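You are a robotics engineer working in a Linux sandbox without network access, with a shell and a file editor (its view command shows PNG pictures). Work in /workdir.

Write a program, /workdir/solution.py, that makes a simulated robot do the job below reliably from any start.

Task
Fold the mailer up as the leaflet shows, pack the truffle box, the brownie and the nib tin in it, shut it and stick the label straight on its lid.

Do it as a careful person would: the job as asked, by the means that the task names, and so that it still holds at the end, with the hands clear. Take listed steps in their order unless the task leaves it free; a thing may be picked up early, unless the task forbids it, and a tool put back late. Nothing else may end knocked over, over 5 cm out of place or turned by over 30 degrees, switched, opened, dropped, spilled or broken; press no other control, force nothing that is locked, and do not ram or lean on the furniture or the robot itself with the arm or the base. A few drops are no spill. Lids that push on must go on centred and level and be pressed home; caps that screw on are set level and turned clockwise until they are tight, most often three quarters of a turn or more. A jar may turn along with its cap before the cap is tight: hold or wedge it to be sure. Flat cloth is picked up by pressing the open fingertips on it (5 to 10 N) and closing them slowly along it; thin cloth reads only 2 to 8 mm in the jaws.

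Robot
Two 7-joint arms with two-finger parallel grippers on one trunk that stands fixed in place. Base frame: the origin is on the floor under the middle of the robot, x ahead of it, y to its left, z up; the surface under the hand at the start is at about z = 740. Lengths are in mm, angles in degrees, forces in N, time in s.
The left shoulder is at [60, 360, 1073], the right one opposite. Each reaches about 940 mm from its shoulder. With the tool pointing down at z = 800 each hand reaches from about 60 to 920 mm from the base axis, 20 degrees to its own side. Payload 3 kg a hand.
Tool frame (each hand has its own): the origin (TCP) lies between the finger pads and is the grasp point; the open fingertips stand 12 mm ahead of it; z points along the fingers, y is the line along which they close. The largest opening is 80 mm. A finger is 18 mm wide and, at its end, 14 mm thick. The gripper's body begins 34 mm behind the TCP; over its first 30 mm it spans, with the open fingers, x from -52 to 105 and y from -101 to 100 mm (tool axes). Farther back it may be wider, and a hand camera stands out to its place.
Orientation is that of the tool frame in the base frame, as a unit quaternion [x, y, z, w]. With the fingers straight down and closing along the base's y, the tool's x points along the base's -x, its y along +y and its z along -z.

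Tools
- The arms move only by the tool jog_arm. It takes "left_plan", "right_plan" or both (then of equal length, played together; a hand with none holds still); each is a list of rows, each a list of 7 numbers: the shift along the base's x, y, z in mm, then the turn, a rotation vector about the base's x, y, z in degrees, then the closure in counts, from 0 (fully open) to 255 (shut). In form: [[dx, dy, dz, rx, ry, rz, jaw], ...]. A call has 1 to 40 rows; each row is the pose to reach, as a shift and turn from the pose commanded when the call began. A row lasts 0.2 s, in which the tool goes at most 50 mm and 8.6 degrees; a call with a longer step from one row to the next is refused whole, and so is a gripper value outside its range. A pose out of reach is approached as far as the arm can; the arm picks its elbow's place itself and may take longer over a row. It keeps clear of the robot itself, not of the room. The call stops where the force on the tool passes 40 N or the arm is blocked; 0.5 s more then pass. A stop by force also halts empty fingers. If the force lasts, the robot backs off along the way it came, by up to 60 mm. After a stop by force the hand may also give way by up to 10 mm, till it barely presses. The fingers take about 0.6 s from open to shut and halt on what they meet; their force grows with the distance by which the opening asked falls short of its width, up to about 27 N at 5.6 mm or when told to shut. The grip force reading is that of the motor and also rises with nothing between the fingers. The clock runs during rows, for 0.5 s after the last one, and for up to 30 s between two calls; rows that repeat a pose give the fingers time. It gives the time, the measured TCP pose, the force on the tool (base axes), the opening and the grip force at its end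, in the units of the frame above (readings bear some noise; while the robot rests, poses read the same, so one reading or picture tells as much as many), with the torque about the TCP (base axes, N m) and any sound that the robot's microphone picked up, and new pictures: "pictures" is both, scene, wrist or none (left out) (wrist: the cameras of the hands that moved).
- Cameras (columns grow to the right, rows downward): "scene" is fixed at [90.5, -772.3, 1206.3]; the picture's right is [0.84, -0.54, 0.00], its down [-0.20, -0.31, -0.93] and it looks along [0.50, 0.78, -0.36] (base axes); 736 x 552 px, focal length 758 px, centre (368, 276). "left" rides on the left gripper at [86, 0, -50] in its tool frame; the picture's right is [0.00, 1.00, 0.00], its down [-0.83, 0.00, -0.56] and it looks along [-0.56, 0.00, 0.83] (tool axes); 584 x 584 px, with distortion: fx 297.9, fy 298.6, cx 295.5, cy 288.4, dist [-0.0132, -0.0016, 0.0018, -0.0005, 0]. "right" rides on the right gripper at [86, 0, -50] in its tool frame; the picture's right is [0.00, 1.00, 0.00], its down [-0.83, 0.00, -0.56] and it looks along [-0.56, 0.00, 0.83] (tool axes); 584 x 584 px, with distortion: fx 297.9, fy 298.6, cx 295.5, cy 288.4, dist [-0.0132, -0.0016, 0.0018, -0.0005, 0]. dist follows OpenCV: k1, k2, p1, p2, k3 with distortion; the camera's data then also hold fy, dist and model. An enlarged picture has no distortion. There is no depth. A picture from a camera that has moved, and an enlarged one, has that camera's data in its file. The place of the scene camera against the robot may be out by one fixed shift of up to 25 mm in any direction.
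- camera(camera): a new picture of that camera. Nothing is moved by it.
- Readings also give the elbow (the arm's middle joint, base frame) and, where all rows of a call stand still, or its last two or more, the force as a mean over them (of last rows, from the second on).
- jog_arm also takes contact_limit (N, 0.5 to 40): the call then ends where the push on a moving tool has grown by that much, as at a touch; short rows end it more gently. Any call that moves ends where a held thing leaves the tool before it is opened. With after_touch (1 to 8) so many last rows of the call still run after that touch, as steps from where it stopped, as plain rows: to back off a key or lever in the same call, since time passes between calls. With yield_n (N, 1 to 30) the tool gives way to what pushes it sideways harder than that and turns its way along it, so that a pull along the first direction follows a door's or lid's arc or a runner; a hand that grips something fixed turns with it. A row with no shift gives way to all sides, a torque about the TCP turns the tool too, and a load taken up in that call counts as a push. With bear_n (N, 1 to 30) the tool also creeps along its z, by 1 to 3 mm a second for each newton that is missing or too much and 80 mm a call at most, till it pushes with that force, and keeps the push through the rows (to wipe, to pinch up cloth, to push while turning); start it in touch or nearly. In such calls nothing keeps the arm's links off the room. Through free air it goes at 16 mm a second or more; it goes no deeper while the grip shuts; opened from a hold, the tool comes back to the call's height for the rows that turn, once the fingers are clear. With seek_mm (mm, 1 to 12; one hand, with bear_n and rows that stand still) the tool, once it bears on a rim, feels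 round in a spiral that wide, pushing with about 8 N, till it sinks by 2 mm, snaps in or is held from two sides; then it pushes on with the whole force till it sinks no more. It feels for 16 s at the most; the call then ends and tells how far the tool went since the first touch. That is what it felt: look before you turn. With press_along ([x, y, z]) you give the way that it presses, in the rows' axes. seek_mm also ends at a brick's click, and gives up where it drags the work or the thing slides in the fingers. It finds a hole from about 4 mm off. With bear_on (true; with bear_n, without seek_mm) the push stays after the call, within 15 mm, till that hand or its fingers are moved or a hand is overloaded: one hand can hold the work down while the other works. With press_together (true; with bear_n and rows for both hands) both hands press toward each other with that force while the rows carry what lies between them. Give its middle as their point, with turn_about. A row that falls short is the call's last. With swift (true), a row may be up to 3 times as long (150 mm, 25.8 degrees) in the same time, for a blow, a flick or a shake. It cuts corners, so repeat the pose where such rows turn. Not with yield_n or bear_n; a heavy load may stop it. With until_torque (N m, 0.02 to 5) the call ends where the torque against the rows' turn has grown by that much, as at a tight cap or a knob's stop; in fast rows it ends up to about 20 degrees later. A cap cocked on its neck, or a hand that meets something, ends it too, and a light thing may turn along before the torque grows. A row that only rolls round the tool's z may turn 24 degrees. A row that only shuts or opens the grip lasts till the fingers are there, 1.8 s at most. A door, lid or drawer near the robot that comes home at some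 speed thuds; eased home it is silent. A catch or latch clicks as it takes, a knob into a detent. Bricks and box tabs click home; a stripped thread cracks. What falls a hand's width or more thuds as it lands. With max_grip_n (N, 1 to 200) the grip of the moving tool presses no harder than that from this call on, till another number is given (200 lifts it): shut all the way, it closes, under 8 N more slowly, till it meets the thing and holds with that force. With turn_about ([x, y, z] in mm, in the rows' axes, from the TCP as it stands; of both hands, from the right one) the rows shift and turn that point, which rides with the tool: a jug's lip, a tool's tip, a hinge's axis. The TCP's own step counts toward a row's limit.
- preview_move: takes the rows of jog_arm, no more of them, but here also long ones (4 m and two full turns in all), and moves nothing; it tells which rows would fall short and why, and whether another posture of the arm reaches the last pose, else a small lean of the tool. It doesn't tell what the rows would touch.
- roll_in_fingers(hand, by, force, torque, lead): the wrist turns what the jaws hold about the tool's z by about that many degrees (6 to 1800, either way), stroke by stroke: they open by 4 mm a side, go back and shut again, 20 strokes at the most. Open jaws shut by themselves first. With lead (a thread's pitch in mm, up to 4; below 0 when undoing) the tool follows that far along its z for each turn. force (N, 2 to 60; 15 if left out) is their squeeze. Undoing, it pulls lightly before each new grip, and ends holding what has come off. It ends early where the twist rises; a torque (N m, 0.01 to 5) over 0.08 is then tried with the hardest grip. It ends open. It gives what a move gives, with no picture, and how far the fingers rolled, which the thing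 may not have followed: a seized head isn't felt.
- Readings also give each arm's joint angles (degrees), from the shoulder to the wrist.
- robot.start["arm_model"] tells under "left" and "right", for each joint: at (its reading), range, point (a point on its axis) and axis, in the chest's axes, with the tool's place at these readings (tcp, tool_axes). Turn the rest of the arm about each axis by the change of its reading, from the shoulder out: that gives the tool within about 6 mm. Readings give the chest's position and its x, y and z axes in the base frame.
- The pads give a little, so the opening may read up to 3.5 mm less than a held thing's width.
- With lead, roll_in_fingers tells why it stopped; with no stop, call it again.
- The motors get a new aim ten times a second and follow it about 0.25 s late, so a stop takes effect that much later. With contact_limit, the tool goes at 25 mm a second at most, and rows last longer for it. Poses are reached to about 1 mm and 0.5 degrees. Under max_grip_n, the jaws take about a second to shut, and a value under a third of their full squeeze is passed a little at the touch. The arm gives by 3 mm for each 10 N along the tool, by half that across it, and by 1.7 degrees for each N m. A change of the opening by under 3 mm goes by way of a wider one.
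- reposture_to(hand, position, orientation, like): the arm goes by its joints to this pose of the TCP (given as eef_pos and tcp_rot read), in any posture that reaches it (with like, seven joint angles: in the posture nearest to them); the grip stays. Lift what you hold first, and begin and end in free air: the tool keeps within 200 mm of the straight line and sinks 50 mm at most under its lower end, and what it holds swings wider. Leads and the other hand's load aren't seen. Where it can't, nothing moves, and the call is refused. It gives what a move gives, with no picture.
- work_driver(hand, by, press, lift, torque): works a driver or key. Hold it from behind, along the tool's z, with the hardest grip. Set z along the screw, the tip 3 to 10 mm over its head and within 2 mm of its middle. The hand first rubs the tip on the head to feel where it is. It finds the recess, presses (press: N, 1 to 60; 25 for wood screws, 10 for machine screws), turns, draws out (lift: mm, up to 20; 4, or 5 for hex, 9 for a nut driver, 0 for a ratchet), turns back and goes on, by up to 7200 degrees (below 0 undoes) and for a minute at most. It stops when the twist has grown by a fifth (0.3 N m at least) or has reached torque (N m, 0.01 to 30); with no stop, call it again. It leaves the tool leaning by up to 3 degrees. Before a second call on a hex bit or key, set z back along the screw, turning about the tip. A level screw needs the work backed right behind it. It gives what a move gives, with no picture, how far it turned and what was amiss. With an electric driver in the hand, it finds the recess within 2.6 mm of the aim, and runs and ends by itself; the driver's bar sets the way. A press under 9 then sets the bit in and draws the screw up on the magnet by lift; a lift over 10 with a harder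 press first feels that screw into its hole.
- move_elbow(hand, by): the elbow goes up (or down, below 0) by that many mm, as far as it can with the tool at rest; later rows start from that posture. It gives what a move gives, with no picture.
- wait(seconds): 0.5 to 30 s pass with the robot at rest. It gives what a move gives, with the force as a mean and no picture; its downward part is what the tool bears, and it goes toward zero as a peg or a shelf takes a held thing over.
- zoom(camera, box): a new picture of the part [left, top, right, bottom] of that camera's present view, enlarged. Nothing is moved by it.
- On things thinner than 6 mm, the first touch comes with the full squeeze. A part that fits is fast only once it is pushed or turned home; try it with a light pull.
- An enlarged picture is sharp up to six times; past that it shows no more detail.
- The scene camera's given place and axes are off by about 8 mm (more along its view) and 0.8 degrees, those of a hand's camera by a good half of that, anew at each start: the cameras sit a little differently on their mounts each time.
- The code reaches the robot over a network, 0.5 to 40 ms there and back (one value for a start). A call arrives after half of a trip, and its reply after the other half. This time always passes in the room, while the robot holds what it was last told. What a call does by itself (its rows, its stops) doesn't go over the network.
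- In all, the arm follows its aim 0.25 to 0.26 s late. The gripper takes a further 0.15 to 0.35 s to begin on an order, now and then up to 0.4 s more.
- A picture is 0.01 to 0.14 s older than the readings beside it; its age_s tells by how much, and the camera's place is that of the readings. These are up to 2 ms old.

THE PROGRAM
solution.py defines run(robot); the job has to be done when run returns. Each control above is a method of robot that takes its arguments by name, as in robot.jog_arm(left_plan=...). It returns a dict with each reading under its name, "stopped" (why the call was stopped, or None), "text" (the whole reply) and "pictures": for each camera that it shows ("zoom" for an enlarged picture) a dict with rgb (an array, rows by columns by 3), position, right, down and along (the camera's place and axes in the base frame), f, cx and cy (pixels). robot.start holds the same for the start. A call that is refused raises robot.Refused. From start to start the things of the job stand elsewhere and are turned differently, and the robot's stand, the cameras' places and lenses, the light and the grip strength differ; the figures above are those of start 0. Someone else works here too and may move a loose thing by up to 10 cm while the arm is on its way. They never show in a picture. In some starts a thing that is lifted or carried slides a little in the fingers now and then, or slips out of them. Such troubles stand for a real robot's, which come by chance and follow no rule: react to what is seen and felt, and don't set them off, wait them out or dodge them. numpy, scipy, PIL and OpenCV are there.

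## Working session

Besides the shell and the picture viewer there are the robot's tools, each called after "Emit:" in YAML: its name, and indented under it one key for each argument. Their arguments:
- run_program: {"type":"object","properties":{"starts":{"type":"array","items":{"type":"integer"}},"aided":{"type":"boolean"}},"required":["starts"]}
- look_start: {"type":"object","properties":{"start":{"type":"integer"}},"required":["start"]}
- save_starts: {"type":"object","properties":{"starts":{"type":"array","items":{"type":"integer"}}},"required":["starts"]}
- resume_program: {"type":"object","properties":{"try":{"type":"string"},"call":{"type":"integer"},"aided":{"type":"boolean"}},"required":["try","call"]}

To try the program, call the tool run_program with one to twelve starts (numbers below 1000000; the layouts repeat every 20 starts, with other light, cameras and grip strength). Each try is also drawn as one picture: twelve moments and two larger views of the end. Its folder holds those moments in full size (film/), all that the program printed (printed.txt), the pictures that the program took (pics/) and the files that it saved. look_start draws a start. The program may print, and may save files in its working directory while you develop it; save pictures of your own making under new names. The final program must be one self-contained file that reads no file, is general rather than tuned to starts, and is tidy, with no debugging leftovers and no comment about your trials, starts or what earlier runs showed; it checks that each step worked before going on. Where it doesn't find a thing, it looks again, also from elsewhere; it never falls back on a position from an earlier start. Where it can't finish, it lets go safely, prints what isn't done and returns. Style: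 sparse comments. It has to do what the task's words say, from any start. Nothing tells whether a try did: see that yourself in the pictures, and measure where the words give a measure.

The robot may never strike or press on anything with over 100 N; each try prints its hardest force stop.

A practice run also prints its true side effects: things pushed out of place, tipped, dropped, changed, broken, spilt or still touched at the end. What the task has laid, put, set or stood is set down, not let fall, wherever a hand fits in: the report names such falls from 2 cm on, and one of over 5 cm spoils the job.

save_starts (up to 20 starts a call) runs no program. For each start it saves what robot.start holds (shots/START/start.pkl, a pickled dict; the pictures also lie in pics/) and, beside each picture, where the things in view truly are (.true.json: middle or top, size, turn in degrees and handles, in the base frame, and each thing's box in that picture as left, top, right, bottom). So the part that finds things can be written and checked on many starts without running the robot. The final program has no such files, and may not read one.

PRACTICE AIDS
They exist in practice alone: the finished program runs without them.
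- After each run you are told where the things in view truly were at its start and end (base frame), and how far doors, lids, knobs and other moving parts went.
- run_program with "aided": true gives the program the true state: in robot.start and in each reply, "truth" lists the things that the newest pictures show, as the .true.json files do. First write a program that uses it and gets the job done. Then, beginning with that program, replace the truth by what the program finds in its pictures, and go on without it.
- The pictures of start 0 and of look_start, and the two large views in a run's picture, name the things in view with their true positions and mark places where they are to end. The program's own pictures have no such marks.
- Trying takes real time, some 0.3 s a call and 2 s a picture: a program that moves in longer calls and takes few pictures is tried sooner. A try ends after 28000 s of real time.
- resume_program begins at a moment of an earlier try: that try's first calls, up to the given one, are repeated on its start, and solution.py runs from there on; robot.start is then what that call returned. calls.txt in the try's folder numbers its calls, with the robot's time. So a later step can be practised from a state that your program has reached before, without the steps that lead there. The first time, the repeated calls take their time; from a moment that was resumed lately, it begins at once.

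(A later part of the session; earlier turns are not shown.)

View /workdir/runs/062_start260/film.png

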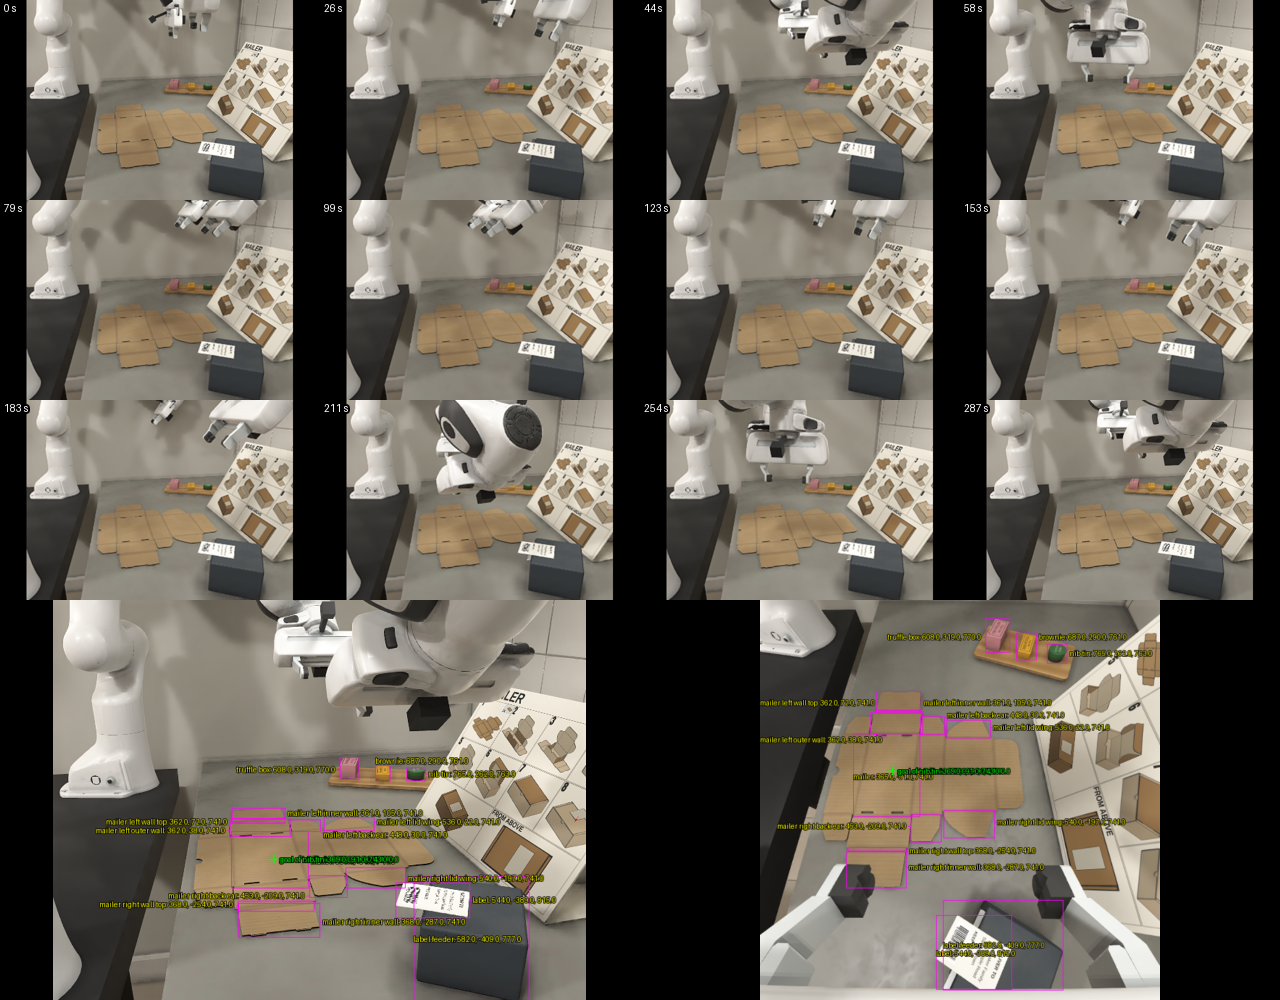

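```bash
cd /workdir; cat dev/t_wall.py | head -40; cat dev/t_slide.py | head -30; cat src/z_debug.py; head -30 runs/062_start260/log.txt | cut -c1-220
```

```text
from t_slide import *
import glob, cv2, os
W=[585,723,645,567,552,564,675,555,774,579,768,585,0,696,555,585,591,630,690,624]
def views(f):
    d=pickle.load(open(f,'rb')); out=[]
    for v in d['views']:
        w=G['View'].__new__(G['View']); w.__dict__.update(v); w.rgb=np.float32(cv2.imdecode(v['rgb'],1)); w.free=cv2.imdecode(v['free'],0); w.tones={}; out.append(w)
    return out
if __name__=='__main__':
  for r in sorted(glob.glob('/workdir/runs/04[7-9]*')+glob.glob('/workdir/runs/05*')):
    if not os.path.exists(r+'/f012_mai.pkl') or not os.path.exists(r+'/s012.pkl'): continue
    try: b=load(r+'/s012.pkl')
    except Exception as e: print(r,e); continue
    V=[v.without(b.box,b.board,b.leaflet,*b.goods) for v in views(r+'/f012_mai.pkl')]
    x, y = np.meshgrid(np.arange(b.edge + 30, b.edge + 430, 5.), np.arange(480, 720, 1.5)); l=G['ground_lines'](V,x,y); l-=np.median(l[:25])
    print(r[-12:],W[int(r.split('start')[1])%20],G['left_wall'](V,b.edge),(100*l[:152].reshape(-1,8).max(1)).astype(int))
import sys, pickle, numpy as np
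np.set_printoptions(precision=0, suppress=True, linewidth=200)
src = ''.join(open('/workdir/src/' + f).read() for f in 'a_base.py b_vision.py c_arms.py d_room.py e_fold.py f_pack.py g_main.py'.split())
G = {}; exec(src, G)
def load(f):
    d = pickle.load(open(f, 'rb')); b = G['Job'].__new__(G['Job'])
    class R: start = {h + k: v for h in ('left', 'right') for k, v in (('_eef_pos', [500, 0, 1000]), ('_tcp_rot', [0, 1, 0, 0]))}
    b.__init__(R())
    for t, (s, k) in zip((b.box, b.leaflet, b.board, b.label, b.feeder, *b.goods), d.pop('things')): t.state, t.slack = s, k
    b.__dict__.update(d); return b
if __name__ == '__main__':
    b = load('/workdir/runs/052_start164/s030.pkl')
    for t in (b.box, b.leaflet, b.board, b.label, b.feeder): print(t.name, t.state[:4])
    goal = G['Frame'](475, -12, 5); poses = G['drag_path'](b, b.box.frame, goal); print(poses[::6])
    gaps = b.room(); mid = G['Frame'](*poses[12]); 
    for h, s in G['SIDE'].items():
        lean = mid.R.T @ G['ry'](12) @ G['rx'](-14 * s) @ G['DOWN']
        print(h, [(u, v * e, int(gaps(G['HAND_POINTS'] @ lean.T + (u, v * e, 15), poses).min())) for e in (1, -1) for u, v in ((87, 122), (-85, 105), (-85, 30), (170, 30), (170, 100), (0, 110), (0, 180), (140, 60), (87, 50))])


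import sys, pickle, builtins, time
np.set_printoptions(precision=1, suppress=True, linewidth=220)
_log = open('log.txt', 'w'); _said = {}; _truth = {}; _n = [0]
def print(*a): builtins.print(*a, file=_log, flush=True)
NAMES = {'front': 'front wall', 'back': 'back wall', 'lid': 'lid', 'tuck': 'tuck flap', **{f'{s} {a}': f'{s} {c}' for s in SIDE for a, c in (('front ear', 'front ear'), ('back ear', 'back ear'), ('wing', 'lid wing'), ('outer', 'outer wall'), ('top', 'wall top'), ('inner', 'inner wall'))}}
def _short(k): return ''.join(w[0] for w in k.split()[:-1]) + k.split()[-1][:3].title()
def _where():
    f = sys._getframe(2)
    while f.f_code.co_name in ('call', '_call', 'play', 'both', 'go', 'bear', 'press', 'shift', 'skim', 'feel', 'hold_down', 'let_go', 'view', '<listcomp>', '_look', 'look', 'look_again', 'seen', '_fit', '_view', 'unwind'): f = f.f_back
    return f'{f.f_code.co_name}+{f.f_lineno - f.f_code.co_firstlineno}'
def _take(r):
    for t in r.get('truth') or (): _truth[t['name']] = t
_call0 = Arms.call
def _call(b, name, **k):
    r0 = b.readings; r = _call0(b, name, **k); _n[0] += 1; _take(r)
    if name == 'camera': return r
    if name in ('move_elbow', 'reposture_to'): h = k['hand']; print('   elbow', h, np.int32(r0[h + '_joint angles'][:3]), np.int32(r[h + '_joint angles']), np.int32(r[h + '_elbow']), 'tcp', vec(*r[h + '_eef_pos']) - r0[h + '_eef_pos'], f"{r['clock'] - r0['clock']:.1f}s", '!!WOUND' * int(b.wound_up(h)))
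    if b.readings['left_elbow'][1] > b.wall - 115: print('   !!ELBOW', np.int32(b.readings['left_elbow']), b.wall)
    t = f"[{_n[0]}] {_where()}" + ('' if name == 'jog_arm' else ' ' + name)
    for h in SIDE:
        f = b.force(h)
        if h + '_plan' not in k and h in b.pressing: t += f" ({h[0]}{f.round().astype(int)})"
        if h + '_plan' in k: t += f" {h[0]}" + (f"F={f.round().astype(int)}" if np.linalg.norm(f) > 2.5 else '') + (f" w={b.width(h):.1f}" if k[h + '_plan'][-1][6] > 160 and b.width(h) > .5 and abs(b.width(h) - 80 * (1 - k[h + '_plan'][-1][6] / 255)) > .6 else '')
    for key, n in NAMES.items():
        a = _truth.get('mailer ' + n, {}).get('now')
        if a is not None and abs(a - _said.get(key, 0)) > 2.9: t += f' {_short(key)}={a:.0f}'; _said[key] = a
    for n in ('mailer', 'small beech board', 'label feeder', 'mailer leaflet', 'brownie', 'truffle box', 'nib tin', 'label'):
        m = _truth.get(n)
        if m:
            p = vec(*m['centre'], wrap(m['yaw'] + 90), m['tilt'])
            if n in _said and np.abs(p - _said[n]).max() > 2.5: t += f" {n.split()[-1][:5]}{p.astype(int)}"; _said[n] = p
            _said.setdefault(n, p)
    t += ''.join(' ~' + l for l in r['text'].split('\n') if 'heard' in l) + ''.join(' !!LEAN ' + l for l in r['text'].split('\n') if 'leant' in l)
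    if r.get('stopped'): t += ' !!STOP ' + r['stopped'][:110] + ''.join(f" {b.pose(h)[0].round()} {np.round(b.readings[h + '_joint angles'])}" for h in SIDE if h + '_plan' in k)
    print(re.sub(r'\[ +', '[', re.sub(' +', ' ', t))); return r
Arms.call = _call
_arrive0 = Arms.arrive
def _arrive(b, h, p, R, borne):
    q, Q = b.pose(h)
    if not borne and (np.linalg.norm(q - p) > 9 or np.linalg.norm(rotvec(Q @ R.T)) > 4) and np.linalg.norm(b.force(h)) < 12: print('  !!SHORT', h, p.round(), (q - p).round(), rotvec(Q @ R.T).round(), np.round(b.readings[h + '_joint angles']), [l for l in b.readings['text'].split('\n') if ':' not in l[:24] or 'row' in l])
    _arrive0(b, h, p, R, borne)
Arms.arrive = _arrive
_view0 = Arms.view; _views = []
def _view(b, h):
    v = _view0(b, h); _views.append(v); v.n = _n[0]; return v
Arms.view = _view
_fit0 = Thing.fit
def _fit(t, views, *a):
    before = t.state.copy(), t.slack.copy(); r = _fit0(t, views, *a)
    m = _truth.get({'board': 'small beech board', 'leaflet': 'x'}.get(t.name, t.name)); s = f'   fit {t.name} {_where()} {r[0]:.2f}/{r[1]} {t.state[:3].round()}'
    if m:
        e = t.state[:3] - vec(*m['centre'][:2], m['yaw'] + 90); e[2] = wrap(e[2], 360 if t.name == 'mailer' else 180) * (t.name != 'nib tin'); s += f' err{e}' + ' !!ERR' * int(np.abs(e).max() > 3.2)
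        if t.slack[3]: s += f" z{t['z'] + TABLE - m['foot_top_z'][0]:.1f} tilt{t['tilt']:.0f}/{m['tilt']}"
    for key, n in NAMES.items() if t.name == 'mailer' else ():
        a = _truth.get('mailer ' + n, {}).get('now')
        if a is not None and (abs(a - t[key]) > 4 or t.slack[t.index[key]] >= 10): s += f' {_short(key)}={t[key]:.0f}/{a:.0f}'
    print(re.sub(r'\[ +', '[', re.sub(' +', ' ', s)))
    for v in views[-2:] if len(views) < 3 else ():
        im = np.uint8(np.clip(v.rgb[..., ::-1], 0, 255)).copy(); im[v.free == 0] //= 2; k = v.draw(t.solids()); im[cv2.dilate(k, np.ones((3, 3))) > k] = 0, 255, 0
        cv2.imwrite(f'o{v.n:03d}_{v.hand[0]}_{t.name[:3]}.jpg', im)
    pickle.dump(dict(name=t.name, before=before, after=t.state, truth=_truth, views=[{**{k: x for k, x in v.__dict__.items() if k != 'tones'}, 'rgb': cv2.imencode('.png', np.uint8(np.clip(v.rgb, 0, 255)))[1], 'free': cv2.imencode('.png', v.free)[1]} for v in views]), open(f'f{_n[0]:03d}_{t.name[:3]}.pkl', 'wb')) if len(views) < 3 or t.name == 'mailer' else 0
    return r
Thing.fit = _fit
_best0 = Job.best_place
def _best(b, tools, fav, shun=()):
    F = _best0(b, tools, fav, shun); pose = vec(*F.origin[:2], F.yaw)[None]; g = b.room(not shun); r = [stretch(h, F(*p), F.R @ R[:, 2]) for h, p, R in tools]
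    print('   place', pose[0].round().astype(int), 'edge', round(b.edge), 'wall', b.wall, 'card', int(g(b.footprint(), pose)[0]), 'hand', min((int(g(HAND_POINTS @ R.T + vec(*p), pose)[0]), i) for i, (h, p, R) in enumerate(tools)), 'reach', int(min(r)), int(max(r)), *(['shun', min(int(np.linalg.norm(F(u, v, 0)[:2] - s) - l) for u, v, s, l in shun)] if shun else [])); return F
Job.best_place = _best
_dt0 = drag_tools
def drag_tools(b, poses):
    t = _dt0(b, poses); g = b.room()
    print('   place drag', poses[0].round(), poses[-1].round(), *((h[0], p[:2], round(split(Frame(*poses[12]).R @ R, h)[3]), int(g(HAND_POINTS @ R.T + p + 15 * UP, poses).min())) for h, (p, R) in t.items())); return t
_sd0 = set_down
def set_down(b, thing):
    if OPT.get('astray') and b.wall > 575 and thing.name in PUSHES: keep = BERTHS[thing.name]; BERTHS[thing.name] = (-22, -22, 32, 0) if thing.name == 'brownie' else (20, 20, 42, 0); _sd0(b, thing); BERTHS[thing.name] = keep
    else: _sd0(b, thing)
_fr0 = finger_room
def finger_room(b, thing):
    r = _fr0(b, thing)
    if thing.name != 'nib tin': print('   room', thing.name, round(r))
    return -1 if OPT.get('astray') and thing.name == ('brownie' if b.wall < 575 else 'truffle box') and _said.setdefault('moved', _n[0]) == _n[0] else r
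def run(robot):
    b = Job(robot); _take(robot.start); todo = []
    def logged(what, stage):
        def go():
            print(f"=== {what} call {_n[0]} t={b.readings['clock']:.0f}")
            pickle.dump({k: v for k, v in b.__dict__.items() if k not in ('robot', 'readings', 'box', 'leaflet', 'board', 'label', 'feeder', 'goods')} | {'things': [(t.state, t.slack) for t in (b.box, b.leaflet, b.board, b.label, b.feeder, *b.goods)], 'order': 1, 'clock': b.readings['clock'], 'what': what, 'n': _n[0]}, open(f's{_n[0]:03d}.pkl', 'wb'))
            return stage()
        return what, go
    todo = [logged(*s) for s in stages(b)][:OPT.get('stop', 99)]
    for d in RESUME:
        if abs(d['clock'] - robot.start['clock']) < 40 and np.linalg.norm(d['aim']['left'][0] - robot.start['left_eef_pos']) < 15:
            if not d.pop('order', 0): d['things'][5:7] = d['things'][6], d['things'][5]; d['what'] = d['what'].replace('brownie', 'truffle box')
            for t, (s, k) in zip((b.box, b.leaflet, b.board, b.label, b.feeder, *b.goods), d.pop('things')): t.state, t.slack = s, k
            todo = todo[[w for w, _ in todo].index(d['what']):]; _n[0] = d['n']; b.__dict__.update(d); break
    try: work(b, todo)
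    finally:
        M = _truth.get('mailer')
        if M:
            F = Frame(*M['centre'][:2], M['yaw'] + 90)
            print('END', f"t={b.readings['clock']:.0f}", *(f"{n[:3]}{F.local(vec(*_truth[n]['centre'])).round().astype(int)}{wrap(_truth[n]['yaw'] - M['yaw'], 180):.0f}" for n in ('brownie', 'truffle box', 'nib tin', 'label') if n in _truth), *(f"{_short(k)}={_truth['mailer ' + NAMES[k]]['now']:.0f}" for k in ('lid', 'tuck', 'left inner', 'right inner') if 'mailer ' + NAMES[k] in _truth))
=== find the things call 0 t=0
[1] views_from+1 l r
 fit mailer find+5 0.61/408 [365. -97. 1.] err[0.4 -6.1 -0.3] !!ERR
[4] views_from+1 l r
[7] views_from+1 l r
[10] views_from+1 l r
 fit mailer survey+12 0.87/1870 [365. -92. 1.] err[-0.1 -1.4 0.1]
 fit truffle box find+5 0.89/80 [607. 318. 70.] err[-0.9 -1.3 0.1]
 fit brownie find+5 0.81/90 [687. 288. 73.] err[-0.1 -1.7 -0.4]
 fit nib tin find+5 0.50/24 [762. 262. 30.] err[-2.8 -0.2 0. ]
[13] views_from+1 l r
[16] views_from+1 l r
[19] views_from+1 l r
[22] views_from+1 l r
Trouble while trying to find the things: the board was not found
[25] clear_hands+8 l
[26] clear_hands+9 l
[27] clear_hands+8 r
[28] clear_hands+9 r
[29] park+8 l r
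 fit mailer clear_hands+14 0.94/605 [366. -92. 1.] err[0.9 -1.3 0.2]
=== find the things call 31 t=44
[32] views_from+1 l r
 fit mailer find+5 0.93/421 [364. -92. 1.] err[-0.6 -0.6 0.2]
[35] views_from+1 l r
[38] views_from+1 l r
[41] views_from+1 l r
 fit mailer survey+12 0.87/1929 [365. -92. 1.] err[-0.2 -1.4 0.2]
 fit truffle box find+5 0.93/84 [607. 318. 70.] err[-1. -1.3 -0.1]
 fit brownie find+5 0.65/92 [686. 289. 74.] err[-1.2 -0.9 0.8]
```

```bash
cd /workdir; cat src/e_fold.py
```

```text
# ---------------------------------------------------------------- folding

DRAG_SPOTS = [(87, 122), (-85, 105), (-85, 30), (170, 30), (170, 100), (0, 110), (0, 180), (140, 60), (87, 50), (0, 50)]


class Crease:
    """A panel that lies along `outward` when flat and rises about a line through `point`."""

    def __init__(self, point, outward):
        self.point, self.outward = point, outward

    def along(self, angle):
        return self.outward * cos(angle) + UP * sin(angle)

    def at(self, angle, radius):
        return self.point + radius * self.along(angle)

    def push(self, angle, radius, R, width=0.):
        """The tool's place with its fingertips against the panel's outer face."""
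        normal, corners = self.along(angle + 90), tip_corners(R, width) - TIP * R[:, 2]
        return tip_at(self.at(angle, radius) - normal * (1.5 + (corners @ normal).max()), R)


def side_view(hand, M, v=215, z=150):
    return at_ease(hand, M(0, v * SIDE[hand], z), M.R @ sideways(hand, 55))


def beside(b, hand, M, u, v=240, z=160, R=None):
    """A pose in the free air on the hand's own side of the mailer."""
    return at_ease(hand, M(u, v * SIDE[hand], z), b.aim[hand][1] if R is None else R)


def park(b):
    """Lifts both hands over everything, to either side of the mailer; gives their views."""
    F, apart, ways = Frame(max(b.box['x'], 520), b.box['y'], np.clip(wrap(b.box['yaw']), -20, 20)), 210, {}
    if any(map(b.wound_up, SIDE)):
        F, apart = Frame(490, 0, 0), 170
    for hand, (p, R) in b.aim.items():
        q, Q = side_view(hand, F, apart, 290)
        ways[hand] = [at_ease(hand, vec(*p[:2], max(p[2], TABLE + 260)), R), (q, F.R @ DOWN if hand in b.load else Q)]
    b.both(ways, rest=1)
    return [b.view(h) for h in SIDE]


def between(first, last, step):
    return np.linspace(first, last, int(np.ceil(abs(last - first) / step)) + 1)


def square_up(b):
    """Slides the flat mailer to where both hands can work on it."""
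    tools = [('left', (33, 0, 18), ry(48) @ DOWN), ('left', (0, 200, 15), sideways('left', 0, True)),
             ('right', (-125, 0, 13), DOWN), ('right', (235, -110, 15), rz(-10) @ sideways('right', 22)),
             ('right', (233, -142, 55), sideways('right', 42)), ('right', (228, -92, 35), sideways('right', 42))]
    goal = b.best_place(tools, (490, -10, 3))
    for stroke in range(8):
        M = b.box.frame
        slack = 1 + stroke / 4
        if np.linalg.norm(M.origin - goal.origin) < 9 * slack and abs(wrap(M.yaw - goal.yaw)) < 3 * slack:
            return
        slide(b, drag_path(b, M, goal))
    raise Failed('the mailer does not slide into place')


def drag_path(b, M, goal):
    """The poses of the next stroke, along a bow that keeps clear of the other things."""
    gaps, points, t = b.room(), b.footprint(), np.linspace(0, 1, 25)[:, None]

    def path(turn, bow, t):
        yaw = M.yaw + turn * t
        middle = M(50, 0, 0)[:2] * (1 - t) + goal(50, 0, 0)[:2] * t + 4 * t * (1 - t) * bow
        return np.c_[middle - 50 * np.c_[cos(yaw), sin(yaw)], yaw]

    def cost(option):
        poses = path(*option, t)
        overhang = np.maximum(b.edge + 135 - poses[:, 0] - 50 * cos(poses[:, 2]), 0)
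        return ((np.maximum(14 - gaps(points, poses), 0) ** 2 + overhang ** 2 / 4).mean()
                + (option[1] ** 2).sum() / 900 + abs(option[0]) / 4)

    turn = wrap(goal.yaw - M.yaw)
    turn, bow = min(((a, vec(x, y)) for a in (turn, turn - 360 * np.sign(turn))
                     for x in steps(105, 15) for y in steps(105, 15)), key=cost)
    return path(turn, bow, t / np.ceil(abs(turn) / 64 + 1e-6))


def drag_tools(b, poses):
    """Where each hand presses on the blank and how it stands, in the mailer's axes."""
    first, middle, last = (Frame(*poses[k]) for k in (0, len(poses) // 2, -1))
    gaps = b.room()

    def options(s):
        for (u, v), e, roll in product(DRAG_SPOTS, (1, -1), (0, 40, -40)):
            spot, R = vec(u, v * e, 0), middle.R.T @ ry(12) @ rx(-14 * s) @ rz(roll) @ DOWN
            x = [F(*spot)[0] for F in (first, middle, last)]
            gap = gaps(HAND_POINTS @ R.T + spot + 15 * UP, poses).min()
            yield 6 * max(20 - gap, 0) + max(b.edge + 25 - min(x), 310 - min(x), max(x) - 690, 0) + abs(roll) / 4, spot, R

    def cost(pair):
        (a, p, _), (c, q, _) = pair
        span, across = np.linalg.norm(p - q), vec(*((F.R @ (p - q))[1] for F in (middle, first, last)))
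        crowding = 3 * np.maximum(vec(215, 185, 185) - across, 0).sum() - 60 * across[0] / max(span, 1)
        return a + c + crowding + np.linalg.norm(p + q - (90, 0, 0)) / 20 + max(235 - span, span - 330, 0)

    return {h: option[1:] for h, option in zip(SIDE, min(product(options(1), options(-1)), key=cost))}


def slide(b, poses):
    frames, tools = [Frame(*pose) for pose in poses], drag_tools(b, poses)

    def at(hand, F, gap):
        spot, R = F(*tools[hand][0]), F.R @ tools[hand][1]
        return over_table(tip_at(spot, R), R, 0, gap), R, 0

    start = {h: at(h, frames[0], 160) for h in SIDE}
    b.both({h: [((b.aim[h][0] + start[h][0]) / 2 + vec(0, 40 * s, 0), ry(12) @ rx(-14 * s) @ DOWN, 0), start[h]]
            for h, s in SIDE.items()}, rest=1)
    if np.linalg.norm(b.look(*SIDE).origin - frames[0].origin) > 15:
        return
    b.both({h: [at(h, frames[0], 60), (*at(h, frames[0], 6), 25)] for h in SIDE})
    b.both({h: [(None,)] for h in SIDE}, rest=4, bear_n=7.5, press_along=[0, 0, -1])
    sunk = {h: b.aim[h][0][2] - at(h, frames[0], 0)[0][2] for h in SIDE}
    length = max(np.linalg.norm(np.diff([F(*spot) for F in frames], axis=0), axis=1).sum() for spot, _ in tools.values())
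    order = np.linspace(0, len(poses) - 1, int(length / 11) + 3)[1:]
    track = [Frame(*(np.interp(k, range(len(poses)), column) for column in poses.T)) for k in order]
    with tolerated('finish the stroke'):
        b.play({h: [at(h, F, sunk[h]) for F in track + track[-1:]] for h in SIDE})
    end = min(track, key=lambda F: sum(np.linalg.norm(at(h, F, 0)[0] - b.pose(h)[0]) for h in SIDE))
    b.box.state[:3] = *end.origin[:2], end.yaw
    b.both({h: [(*at(h, end, 40), 20), at(h, end, 160)] for h in SIDE}, rest=1)
    b.look(*SIDE, rough=True)


def lift_front(b, M):
    """Both fingertips push on the front edge and climb in turn, each while the other holds it up."""
    hand, inward, opening = 'right', M.R[:, 0], 39
    half = opening / 2 + 14

    def pose(origin, u1, z1, u2, z2, lean=0):
        R = M.R @ rz(-np.degrees((u1 - u2) / 2 / half)) @ rx(np.degrees((z1 - z2) / 2 / half)) @ ry(-lean) @ DOWN
        return origin + inward * (u1 + u2) / 2 + UP * (z1 + z2) / 2 - R @ vec(-8.8, 0, TIP), R, opening

    def level(angle, lean):
        return (60 * (1 - cos(angle)) + 7 * sin(lean), 60 * sin(angle) - 7) * 2 + (lean,)

    last = (0, 0, -3.5, 0)
    p, R, _ = pose(M(-121.5, 0, .4), *last)
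    b.skim(hand, p, R, opening)
    if not (b.feel(hand, inward, 14) and b.bear(hand, 8, 2, inward)):
        return False
    b.box.state[:2] += ((b.pose(hand)[0] - p) @ inward - 4.5) * inward[:2]
    for rows in ([(0, 3.5, -3, 0), (.4, 7, -3, 0), (.4, 7, .4, 0), (-3, 7, .4, 0)], [(-1.5, 7, 1.6, 7), level(20, 6)],
                 [level(26, 13), level(32, 20)], [level(40, 24), level(48, 28)], [level(56, 28), level(64, 28)]):
        origin, last = b.aim[hand][0] - pose(0, *last)[0], rows[-1]
        if not b.play({hand: [pose(origin, *row) for row in rows + rows[-1:]]},
                      bear_n=8 if last[1] < 42 else 6, press_along=list(inward)):
            return False
        if np.linalg.norm(b.force(hand)) < 1.6:
            return False
    return True


def fold_front(b):
    box, M = b.box, b.box.frame
    holder, pusher = ry(48) @ DOWN, ry(-28) @ DOWN
    b.both({'left': [(M(60, 150, 150), M.R @ ry(30) @ DOWN, 80)],
            'right': [(*at_ease('right', M(-120, -130, 150), M.R @ DOWN), 39)]})
    for _ in range(8):
        b.both({'left': [(M(33, 0, 110), M.R @ holder)], 'right': [(M(-145, 0, 90), M.R @ DOWN)]}, rest=1)
        M = b.look(*SIDE)
        if box['front'] > 62:
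            return b.go('right', (M(-125, -20, 115),), beside(b, 'right', M, -70, 160, 130), beside(b, 'right', M, -60, 240, 160))
        b.hold_down('left', M(33, 0, 0), M.R @ holder, pull=-.7 * M.R[:, 0])
        M = b.look_again('right')
        angle = box['front']
        if angle > 22:
            b.go('right', (M(-145, 0, 30), M.R @ pusher), step=15)
            push_front(b, M, M.R @ pusher, angle - 14)
        elif lift_front(b, M):
            push_front(b, b.box.frame, M.R @ pusher, 66)
        else:
            box.expect('front', 14, 10)
            b.go('right', (b.pose('right')[0] + M.R @ vec(-15, 0, 15),))
        b.let_go('left', 30)
    raise Failed('the front wall does not come up')


def push_front(b, M, R, start):
    """Takes the wall far past upright, so that it springs back to about upright."""
    wall = Crease(M(-56.5, 0, 1.5), -M.R[:, 0])
    b.box.expect('front', 52, 16)
    b.go('right', *[(wall.push(a, np.interp(a, [70, 94], [55, 48]), R, 39), R) for a in between(start, 140, 8)], rest=10)
    b.go('right', *[(wall.push(a, 48, R, 39),) for a in between(126, 62, 16)], (M(-125, 0, 62),))


def lift_edge(b, crease, R, angle, stages):
    """Friction on the right fingertips carries the lid's edge up along its arc."""
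    hand, radius, corners = 'right', 159, tip_corners(R)
    low = corners[corners[:, 2] < corners[:, 2].min() + .5]
    low = low[low @ crease.outward < (low @ crease.outward).min() + .5].mean(0)
    p = crease.at(angle, radius) + 6 * crease.outward - low
    p[2] = max(TABLE + .6 - low[2], p[2] - 14)
    b.skim(hand, p, R, 0)
    if not (b.feel(hand, -crease.outward, 16) and b.bear(hand, stages[0][1], 2, -crease.outward)):
        return False
    for goal, push in stages:
        if goal < angle + 3:
            continue
        p, rise = b.aim[hand][0], crease.at(goal, radius) - crease.at(angle, radius)
        borne = b.play({hand: [(p + rise * k, R, 0) for k in (.5, 1, 1)]},
                       bear_n=push, press_along=list(-crease.along((goal + angle) / 2)))
        angle = goal
        if not borne or b.force(hand) @ crease.along(angle) < 1.8:
            return False
    return True


def lid_rise(box):
    return box['back'] + .62 * box['lid']


def raise_lid(b):
    """A first lift leaves the lid's edge a little off the table, where a second one gets a better hold."""
    box, M, hand = b.box, b.box.frame, 'right'
    tool = rz(-10) @ sideways(hand, 22)
    b.both({hand: [(*beside(b, hand, M, -40, z=200), 0), (M(170, -200, 170), M.R @ tool)],
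            'left': [(M(-12, 35, 120), M.R @ ry(-12) @ DOWN, 80)]}, rest=1)
    M = b.look(*SIDE)
    for _ in range(7):
        angle = lid_rise(box)
        if angle > 17:
            return
        if not b.holding('left'):
            b.hold_down('left', M(-12, 35, 0), M.R @ ry(-12) @ DOWN, pull=.27 * M.R[:, 0])
            M = b.look_again(hand)
        back, R = Crease(M(56.5, -105, 1.5), M.R[:, 0]), M.R @ tool
        b.go(hand, (M(240, -120, 90), R))
        if angle < 2.5:
            lift_edge(b, back, R, 0, [(4, 8), (9, 8), (15, 7), (22, 6), (29, 5), (35, 5)])
            box.expect('back', 5, 4)
        elif lift_edge(b, back, R, angle, [(12, 5), (22, 5), (34, 4), (46, 4), (56, 4)]):
            offset = b.aim[hand][0] - back.at(56, 159)
            b.go(hand, *[(offset + back.at(a, 159),) for a in (62, 68, 74, 79, 84)], rest=10)
            b.go(hand, *[(offset + back.at(a, 159),) for a in (76, 68, 60, 54, 48)])
            box.expect('back', 33, 10)
        else:
            box.expect('back', 12, 10)
        b.go(hand, (b.aim[hand][0] + M.R @ vec(14, -5, 8),), (b.aim[hand][0] + M.R @ vec(20, -50, 30),),
             (M(170, -200, 170),), rest=1)
        box.expect('lid', 0, 2)
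        M = b.look(hand, slack=3)
    raise Failed('the lid does not come up')


def fold_back(b):
    """Takes the back wall far past upright, so that it springs back to about upright."""
    raise_lid(b)
    box, M, hand = b.box, b.box.frame, 'right'
    if 'left' in b.pressing:
        b.let_go('left', 120)
    b.both({'left': [(*beside(b, 'left', M, -20, 200, 130, M.R @ sideways('left', 0, True)), 76)],
            hand: [(M(170, -200, 170), M.R @ sideways(hand, 42), 0)]}, step=30, rest=1)
    M = b.look(*SIDE)
    b.hold_down('left', M(0, 200, 0), M.R @ sideways('left', 0, True), 76, approach=M.R @ vec(box['rock'], 0, 65))
    M = b.look_again(hand)
    R, Q = M.R @ sideways(hand, 42), M.R @ rz(-10) @ ry(28) @ DOWN
    corner = min(tip_corners(R), key=lambda c: c @ M.R @ vec(1, 0, 1))

    def under(a):
        u, z = (165 * cos(a) + 1.5 / sin(a), 165 * sin(a) - 24) if a < 90 else (
            141 * cos(a) + 1.5 * sin(a), 141 * sin(a) - 1.5 * cos(a))
        return M(56.5 + u, -83, 1.5 + z) - corner, R

    def on(a, radius, k=1.):
        S = join(split(R, hand) * (1 - k) + split(Q, hand) * k)
        return Crease(M(56.5, min(-80 + 80 * k, -52), 1.5), M.R[:, 0]).push(a, radius, S), S

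    first = np.clip(lid_rise(box) - 7, 11, 22)
    p = under(first)[0]
    b.go(hand, (p + M.R @ vec(8, -70, 45), R), (p + M.R @ vec(8, -50, 20),), (p,), step=25)
    box.expect('back', 70, 22)
    b.go(hand, *[under(a) for a in between(first + 6, 126, 7)])
    b.go(hand, *[on(127 + 7 * k, 140 - 15 * k, k) for k in np.linspace(0, 1, 15)[1:]])
    b.go(hand, *[on(a, radius) for a, radius in ((135, 105), (136, 85), (137, 68), (138, 58), (139, 48))])
    b.go(hand, *[on(a, 48) for a in np.linspace(143, 159, 5)], rest=1)
    b.call('wait', seconds=6)
    b.go(hand, on(140, 49), on(125, 54), (M(62, -52, 110), Q), (M(95, -60, 175), M.R @ rz(-10) @ ry(10) @ DOWN),
         (M(95, -200, 200),), beside(b, hand, M, 40, 260, 200, M.R @ DOWN), step=25)
    b.let_go('left', 40)
    box.expect('front', box['front'], 6)
    for side in SIDE:
        box.expect(f'{side} back ear', -10, 9)
    b.both({hand: [side_view(hand, M, 240, 170)], 'left': [beside(b, 'left', M, 0, 215, 150)]}, rest=1)
    b.look(*SIDE)
    if box['back'] < 72:
        raise Failed('the back wall does not stay up')


def wall_grip(b, hand, M, up=0.):
    """The pose that pinches the front wall; higher once there are goods behind it."""
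    packed = b.unpacked() != b.goods
    return M(-56.5, 66 * SIDE[hand], 47 + 11 * packed + up), M.R @ sideways(hand, 18, True)


def take_hold(b, hand, goal):
    """One hand pinches the front wall, sets the mailer at the goal and presses it on the table."""
    box, M, s, other = b.box, b.box.frame, SIDE[hand], OTHER[hand]
    R = wall_grip(b, hand, M)[1]
    turned = bool(abs(split(b.aim[hand][1], hand)[3] - split(R, hand)[3]) > 30)
    b.both({hand: [(*beside(b, hand, M, -60, R=R), 50)] * turned + [(M(-56, 84 * s, 130), R, 50)],
            other: [beside(b, other, M, -40), (*side_view(other, M), 36)]}, rest=1)
    M = b.look(*SIDE)
    p, R = wall_grip(b, hand, M)
    sag = M.R[:, 0] * np.clip(-36 * cos(box['front']), -16, 0)
    b.go(hand, (M(-56.5, 75 * s, 90) + sag, R), (p + sag / 2,), (p, None, 0), rest=3)
    b.take(hand, 'front wall', 1)
    box.expect('front', 90, 1.5)
    box.expect('back', box['back'], 5)
    b.go(other, side_view(other, M), rest=1)
    M = b.look_again(other)
    carry(b, hand, M, goal, side_view(other, goal))
    b.press(hand, 13)
    return b.look(other)


def carry(b, hand, M, goal, escort):
    n = int(max(np.linalg.norm(goal.origin - M.origin) / 15, abs(goal.yaw - M.yaw) / 3)) + 1
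    path = b.rows(hand, [wall_grip(b, hand, M, 3)])
    path += [(*wall_grip(b, hand, Frame(*(M.origin + (goal.origin - M.origin) * k)[:2], M.yaw + wrap(goal.yaw - M.yaw) * k), 3), 0)
             for k in np.linspace(0, 1, n + 1)[1:]]
    b.box.state[:3] = *goal.origin[:2], goal.yaw
    b.play({hand: path + [(*wall_grip(b, hand, goal), 0)] * 2, OTHER[hand]: b.rows(OTHER[hand], [escort], 17)})


def release(b, hand):
    del b.load[hand]
    b.go(hand, (b.pose(hand)[0], None, 44), rest=2)
    b.shift(hand, 85 * UP)


def squeeze_flap(b, hand, spot, R, behind, dwell):
    """Sweeps a flap round its crease and flattens it on its panel; spot(d, r) is d ahead of the panel, r out."""
    def at(ahead, out, width=36):
        return tip_at(spot(ahead - width / 2 - 7, out), R), R, width

    for _ in range(3):
        b.go(hand, at(-behind, 72), at(-behind, 33))
        b.go(hand, at(0, 33), at(14, 27), at(24, 13), at(26, 0), at(21, -14), step=8, rest=1)
        b.go(hand, (*at(11, -14, 5)[:2], 0, 3), rest=dwell)
        doubled = 3.2 < b.width(hand) < 12
        b.go(hand, (*at(25, -14), 4), rest=1)
        b.go(hand, at(25, 55), at(15, 72), step=15)
        if doubled:
            return
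    raise Failed('a flap does not fold')


def ear_tool(hand, end):
    """At the back the hand is rolled a little, so that its camera stays behind the lid's wing."""
    R = sideways(hand, 65)
    return rotmat(9 * (end > 0) * np.cross(R[:, 0], (1, 0, 0))) @ R


def fold_ears(b, hand, M):
    s = SIDE[hand]
    for wall, end in (('front', -1), ('back', 1)):
        ear, R = f'{hand} {wall} ear', M.R @ ear_tool(hand, end)
        if ear in b.done:
            continue
        if b.aim[hand][0][2] > TABLE + 70:
            b.go(hand, (tip_at(M(end * 100, 175 * s, 90), R), R, 36))
        b.box.expect(ear, 45, 22)
        squeeze_flap(b, hand, lambda d, r: M(end * (59.5 - d), (94.7 + r) * s, 32 + end), R, 28 + 4 * end, 5 + 3 * end)
        b.box.expect(ear, 90, 3)
        b.box.expect('back', b.box['back'], 5)
        b.done.add(ear)
    if b.aim[hand][0][2] < TABLE + 70:
        b.go(hand, (b.aim[hand][0] + M.R @ vec(-30, 0, 50), M.R @ sideways(hand, 60)))


def raise_flap(b, hand):
    """The holding hand rocks the mailer so that a finger gets under the side flap."""
    box, M, s, other = b.box, b.box.frame, SIDE[hand], OTHER[hand]
    far = 99.5 if f'{other} wall' in b.done else 226

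    def at(v, z):
        R = M.R @ sideways(hand, 45)
        return tip_at(M(-36, v * s, z), R), R, 0

    def rocked(height):
        (p, R), pivot = wall_grip(b, other, M), M(0, -far * s, 0)
        Q = M.R @ rx(s * np.degrees(height / (226 + far))) @ M.R.T
        return pivot + Q @ (p - pivot) + 2 * UP, Q @ R

    b.go(hand, at(225, 90), at(247, 70), rest=1)
    M = b.look(hand, slack=3)
    b.go(hand, at(247, 14))
    b.go(other, rocked(56), step=8, turn=2.5, rest=1)
    b.go(hand, at(211, 14), step=15)
    box.expect(f'{hand} outer', 30, 14)
    b.play({other: b.rows(other, [rocked(0)], 6, 2), hand: b.rows(hand, [at(205, 20)], 2)})
    b.press(other, 13)
    arc = [at(98 + 108 * cos(a) + 6 * sin(a), 108 * sin(a)) for a in range(22, 83, 10)]
    b.go(hand, *arc)
    b.go(hand, *arc[-2:1:-1], at(215, 75), at(225, 130), rest=1)
    for hinge in ('top', 'inner'):
        box.expect(f'{hand} {hinge}', 1.5, 2)
    b.look(hand, slack=3)
    if box[f'{hand} outer'] < 22:
        raise Failed('the side flap does not come up')


def roll_wall(b, hand, M):
    """With the jaws across the wall, one finger stands the flap up and rolls it over the ears."""
    s, R = SIDE[hand], M.R @ DOWN

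    def at(v, z):
        return M(-6, (v + 38) * s, z + TIP), R, 48

    b.go(hand, at(220, 130), at(212, 62))
    for hinge, angle in (('outer', 80), ('top', 60), ('inner', 60)):
        b.box.expect(f'{hand} {hinge}', angle, 20)
    b.go(hand, at(195, 64), at(165, 86), at(135, 98), at(100, 102), step=12)
    b.go(hand, *[at(98.5 - 48 * sin(a), 66 + 40 * cos(a)) for a in range(15, 91, 15)], step=12)
    b.go(hand, at(43, 50), at(43, 23), step=8)


def seat_tabs(b, hand, M):
    """The jaws bring the two tabs over their slots and the palm presses them home."""
    def at(width, z=23):
        return M(-6, (np.clip(97 + width / 4, 99.7, 104) - max(width + 1, 9.6) / 2) * SIDE[hand], z + TIP), M.R @ DOWN, width

    b.go(hand, at(34), at(34), at(22), at(22), at(12), at(0), rest=5)
    for _ in range(3):
        b.bear(hand, 12, 5, max_grip_n=5)
        for grip in (4, 3, 2):
            b.bear(hand, 24, 6, max_grip_n=grip)
            if b.clicks >= 2:
                break
        b.sync(hand)
        b.go(hand, (None, None, 15), rest=2, max_grip_n=200)
        b.sync(hand)
        b.bear(hand, 24, 6)
        if b.clicks >= 2:
            b.done.add(f'{hand} wall')
            b.clicks = 0
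            for hinge in ('outer', 'top', 'inner', 'front ear', 'back ear'):
                b.box.expect(f'{hand} {hinge}', 90, 0)
            break
        b.go(hand, at(15, 22), at(15, 22), at(0, 22), rest=5)
    b.go(hand, at(19, 40), at(19, 80), (M(-12, 150 * SIDE[hand], 115),), beside(b, hand, M, -30, 220, 150), step=25)
    if f'{hand} wall' not in b.done:
        raise Failed('the tabs do not click into their slots')


def side_place(b, hand):
    s, other = SIDE[hand], OTHER[hand]
    tools = [(other, (-56.5, -v * s, z), sideways(other, 18, True)) for v, z in ((66, 47), (84, 130))]
    tools += [(hand, (u, v * s, 37), ear_tool(hand, u))
              for u, v in ((-108, 178), (-108, 139), (-58, 92), (116, 178), (116, 139), (85, 125), (58, 92))]
    tools += [(hand, (-36, v * s, z), sideways(hand, 45)) for v, z in ((255, 23), (220, 23), (234, 130))]
    tools += [(hand, (-6, v * s, z), DOWN) for v, z in ((250, 74), (258, 142), (82, 30))]
    return b.best_place(tools, (480, -30 * s, 0))


def fold_side(b, hand):
    box, other = b.box, OTHER[hand]
    if f'{hand} wall' not in b.done:
        fold_ears(b, hand, take_hold(b, other, side_place(b, hand)))
        if box[f'{hand} outer'] < 22:
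            raise_flap(b, hand)
        roll_wall(b, hand, box.frame)
        seat_tabs(b, hand, box.frame)
    box.expect('back', 90, 2)
    box.expect('lid', box['lid'], 5)
    if other in b.load and f'{other} wall' in b.done:
        goal = packing_place(b, (470, 0, -5))
        carry(b, other, box.frame, goal, beside(b, hand, goal, -30, 250))
    if other in b.load:
        release(b, other)
```

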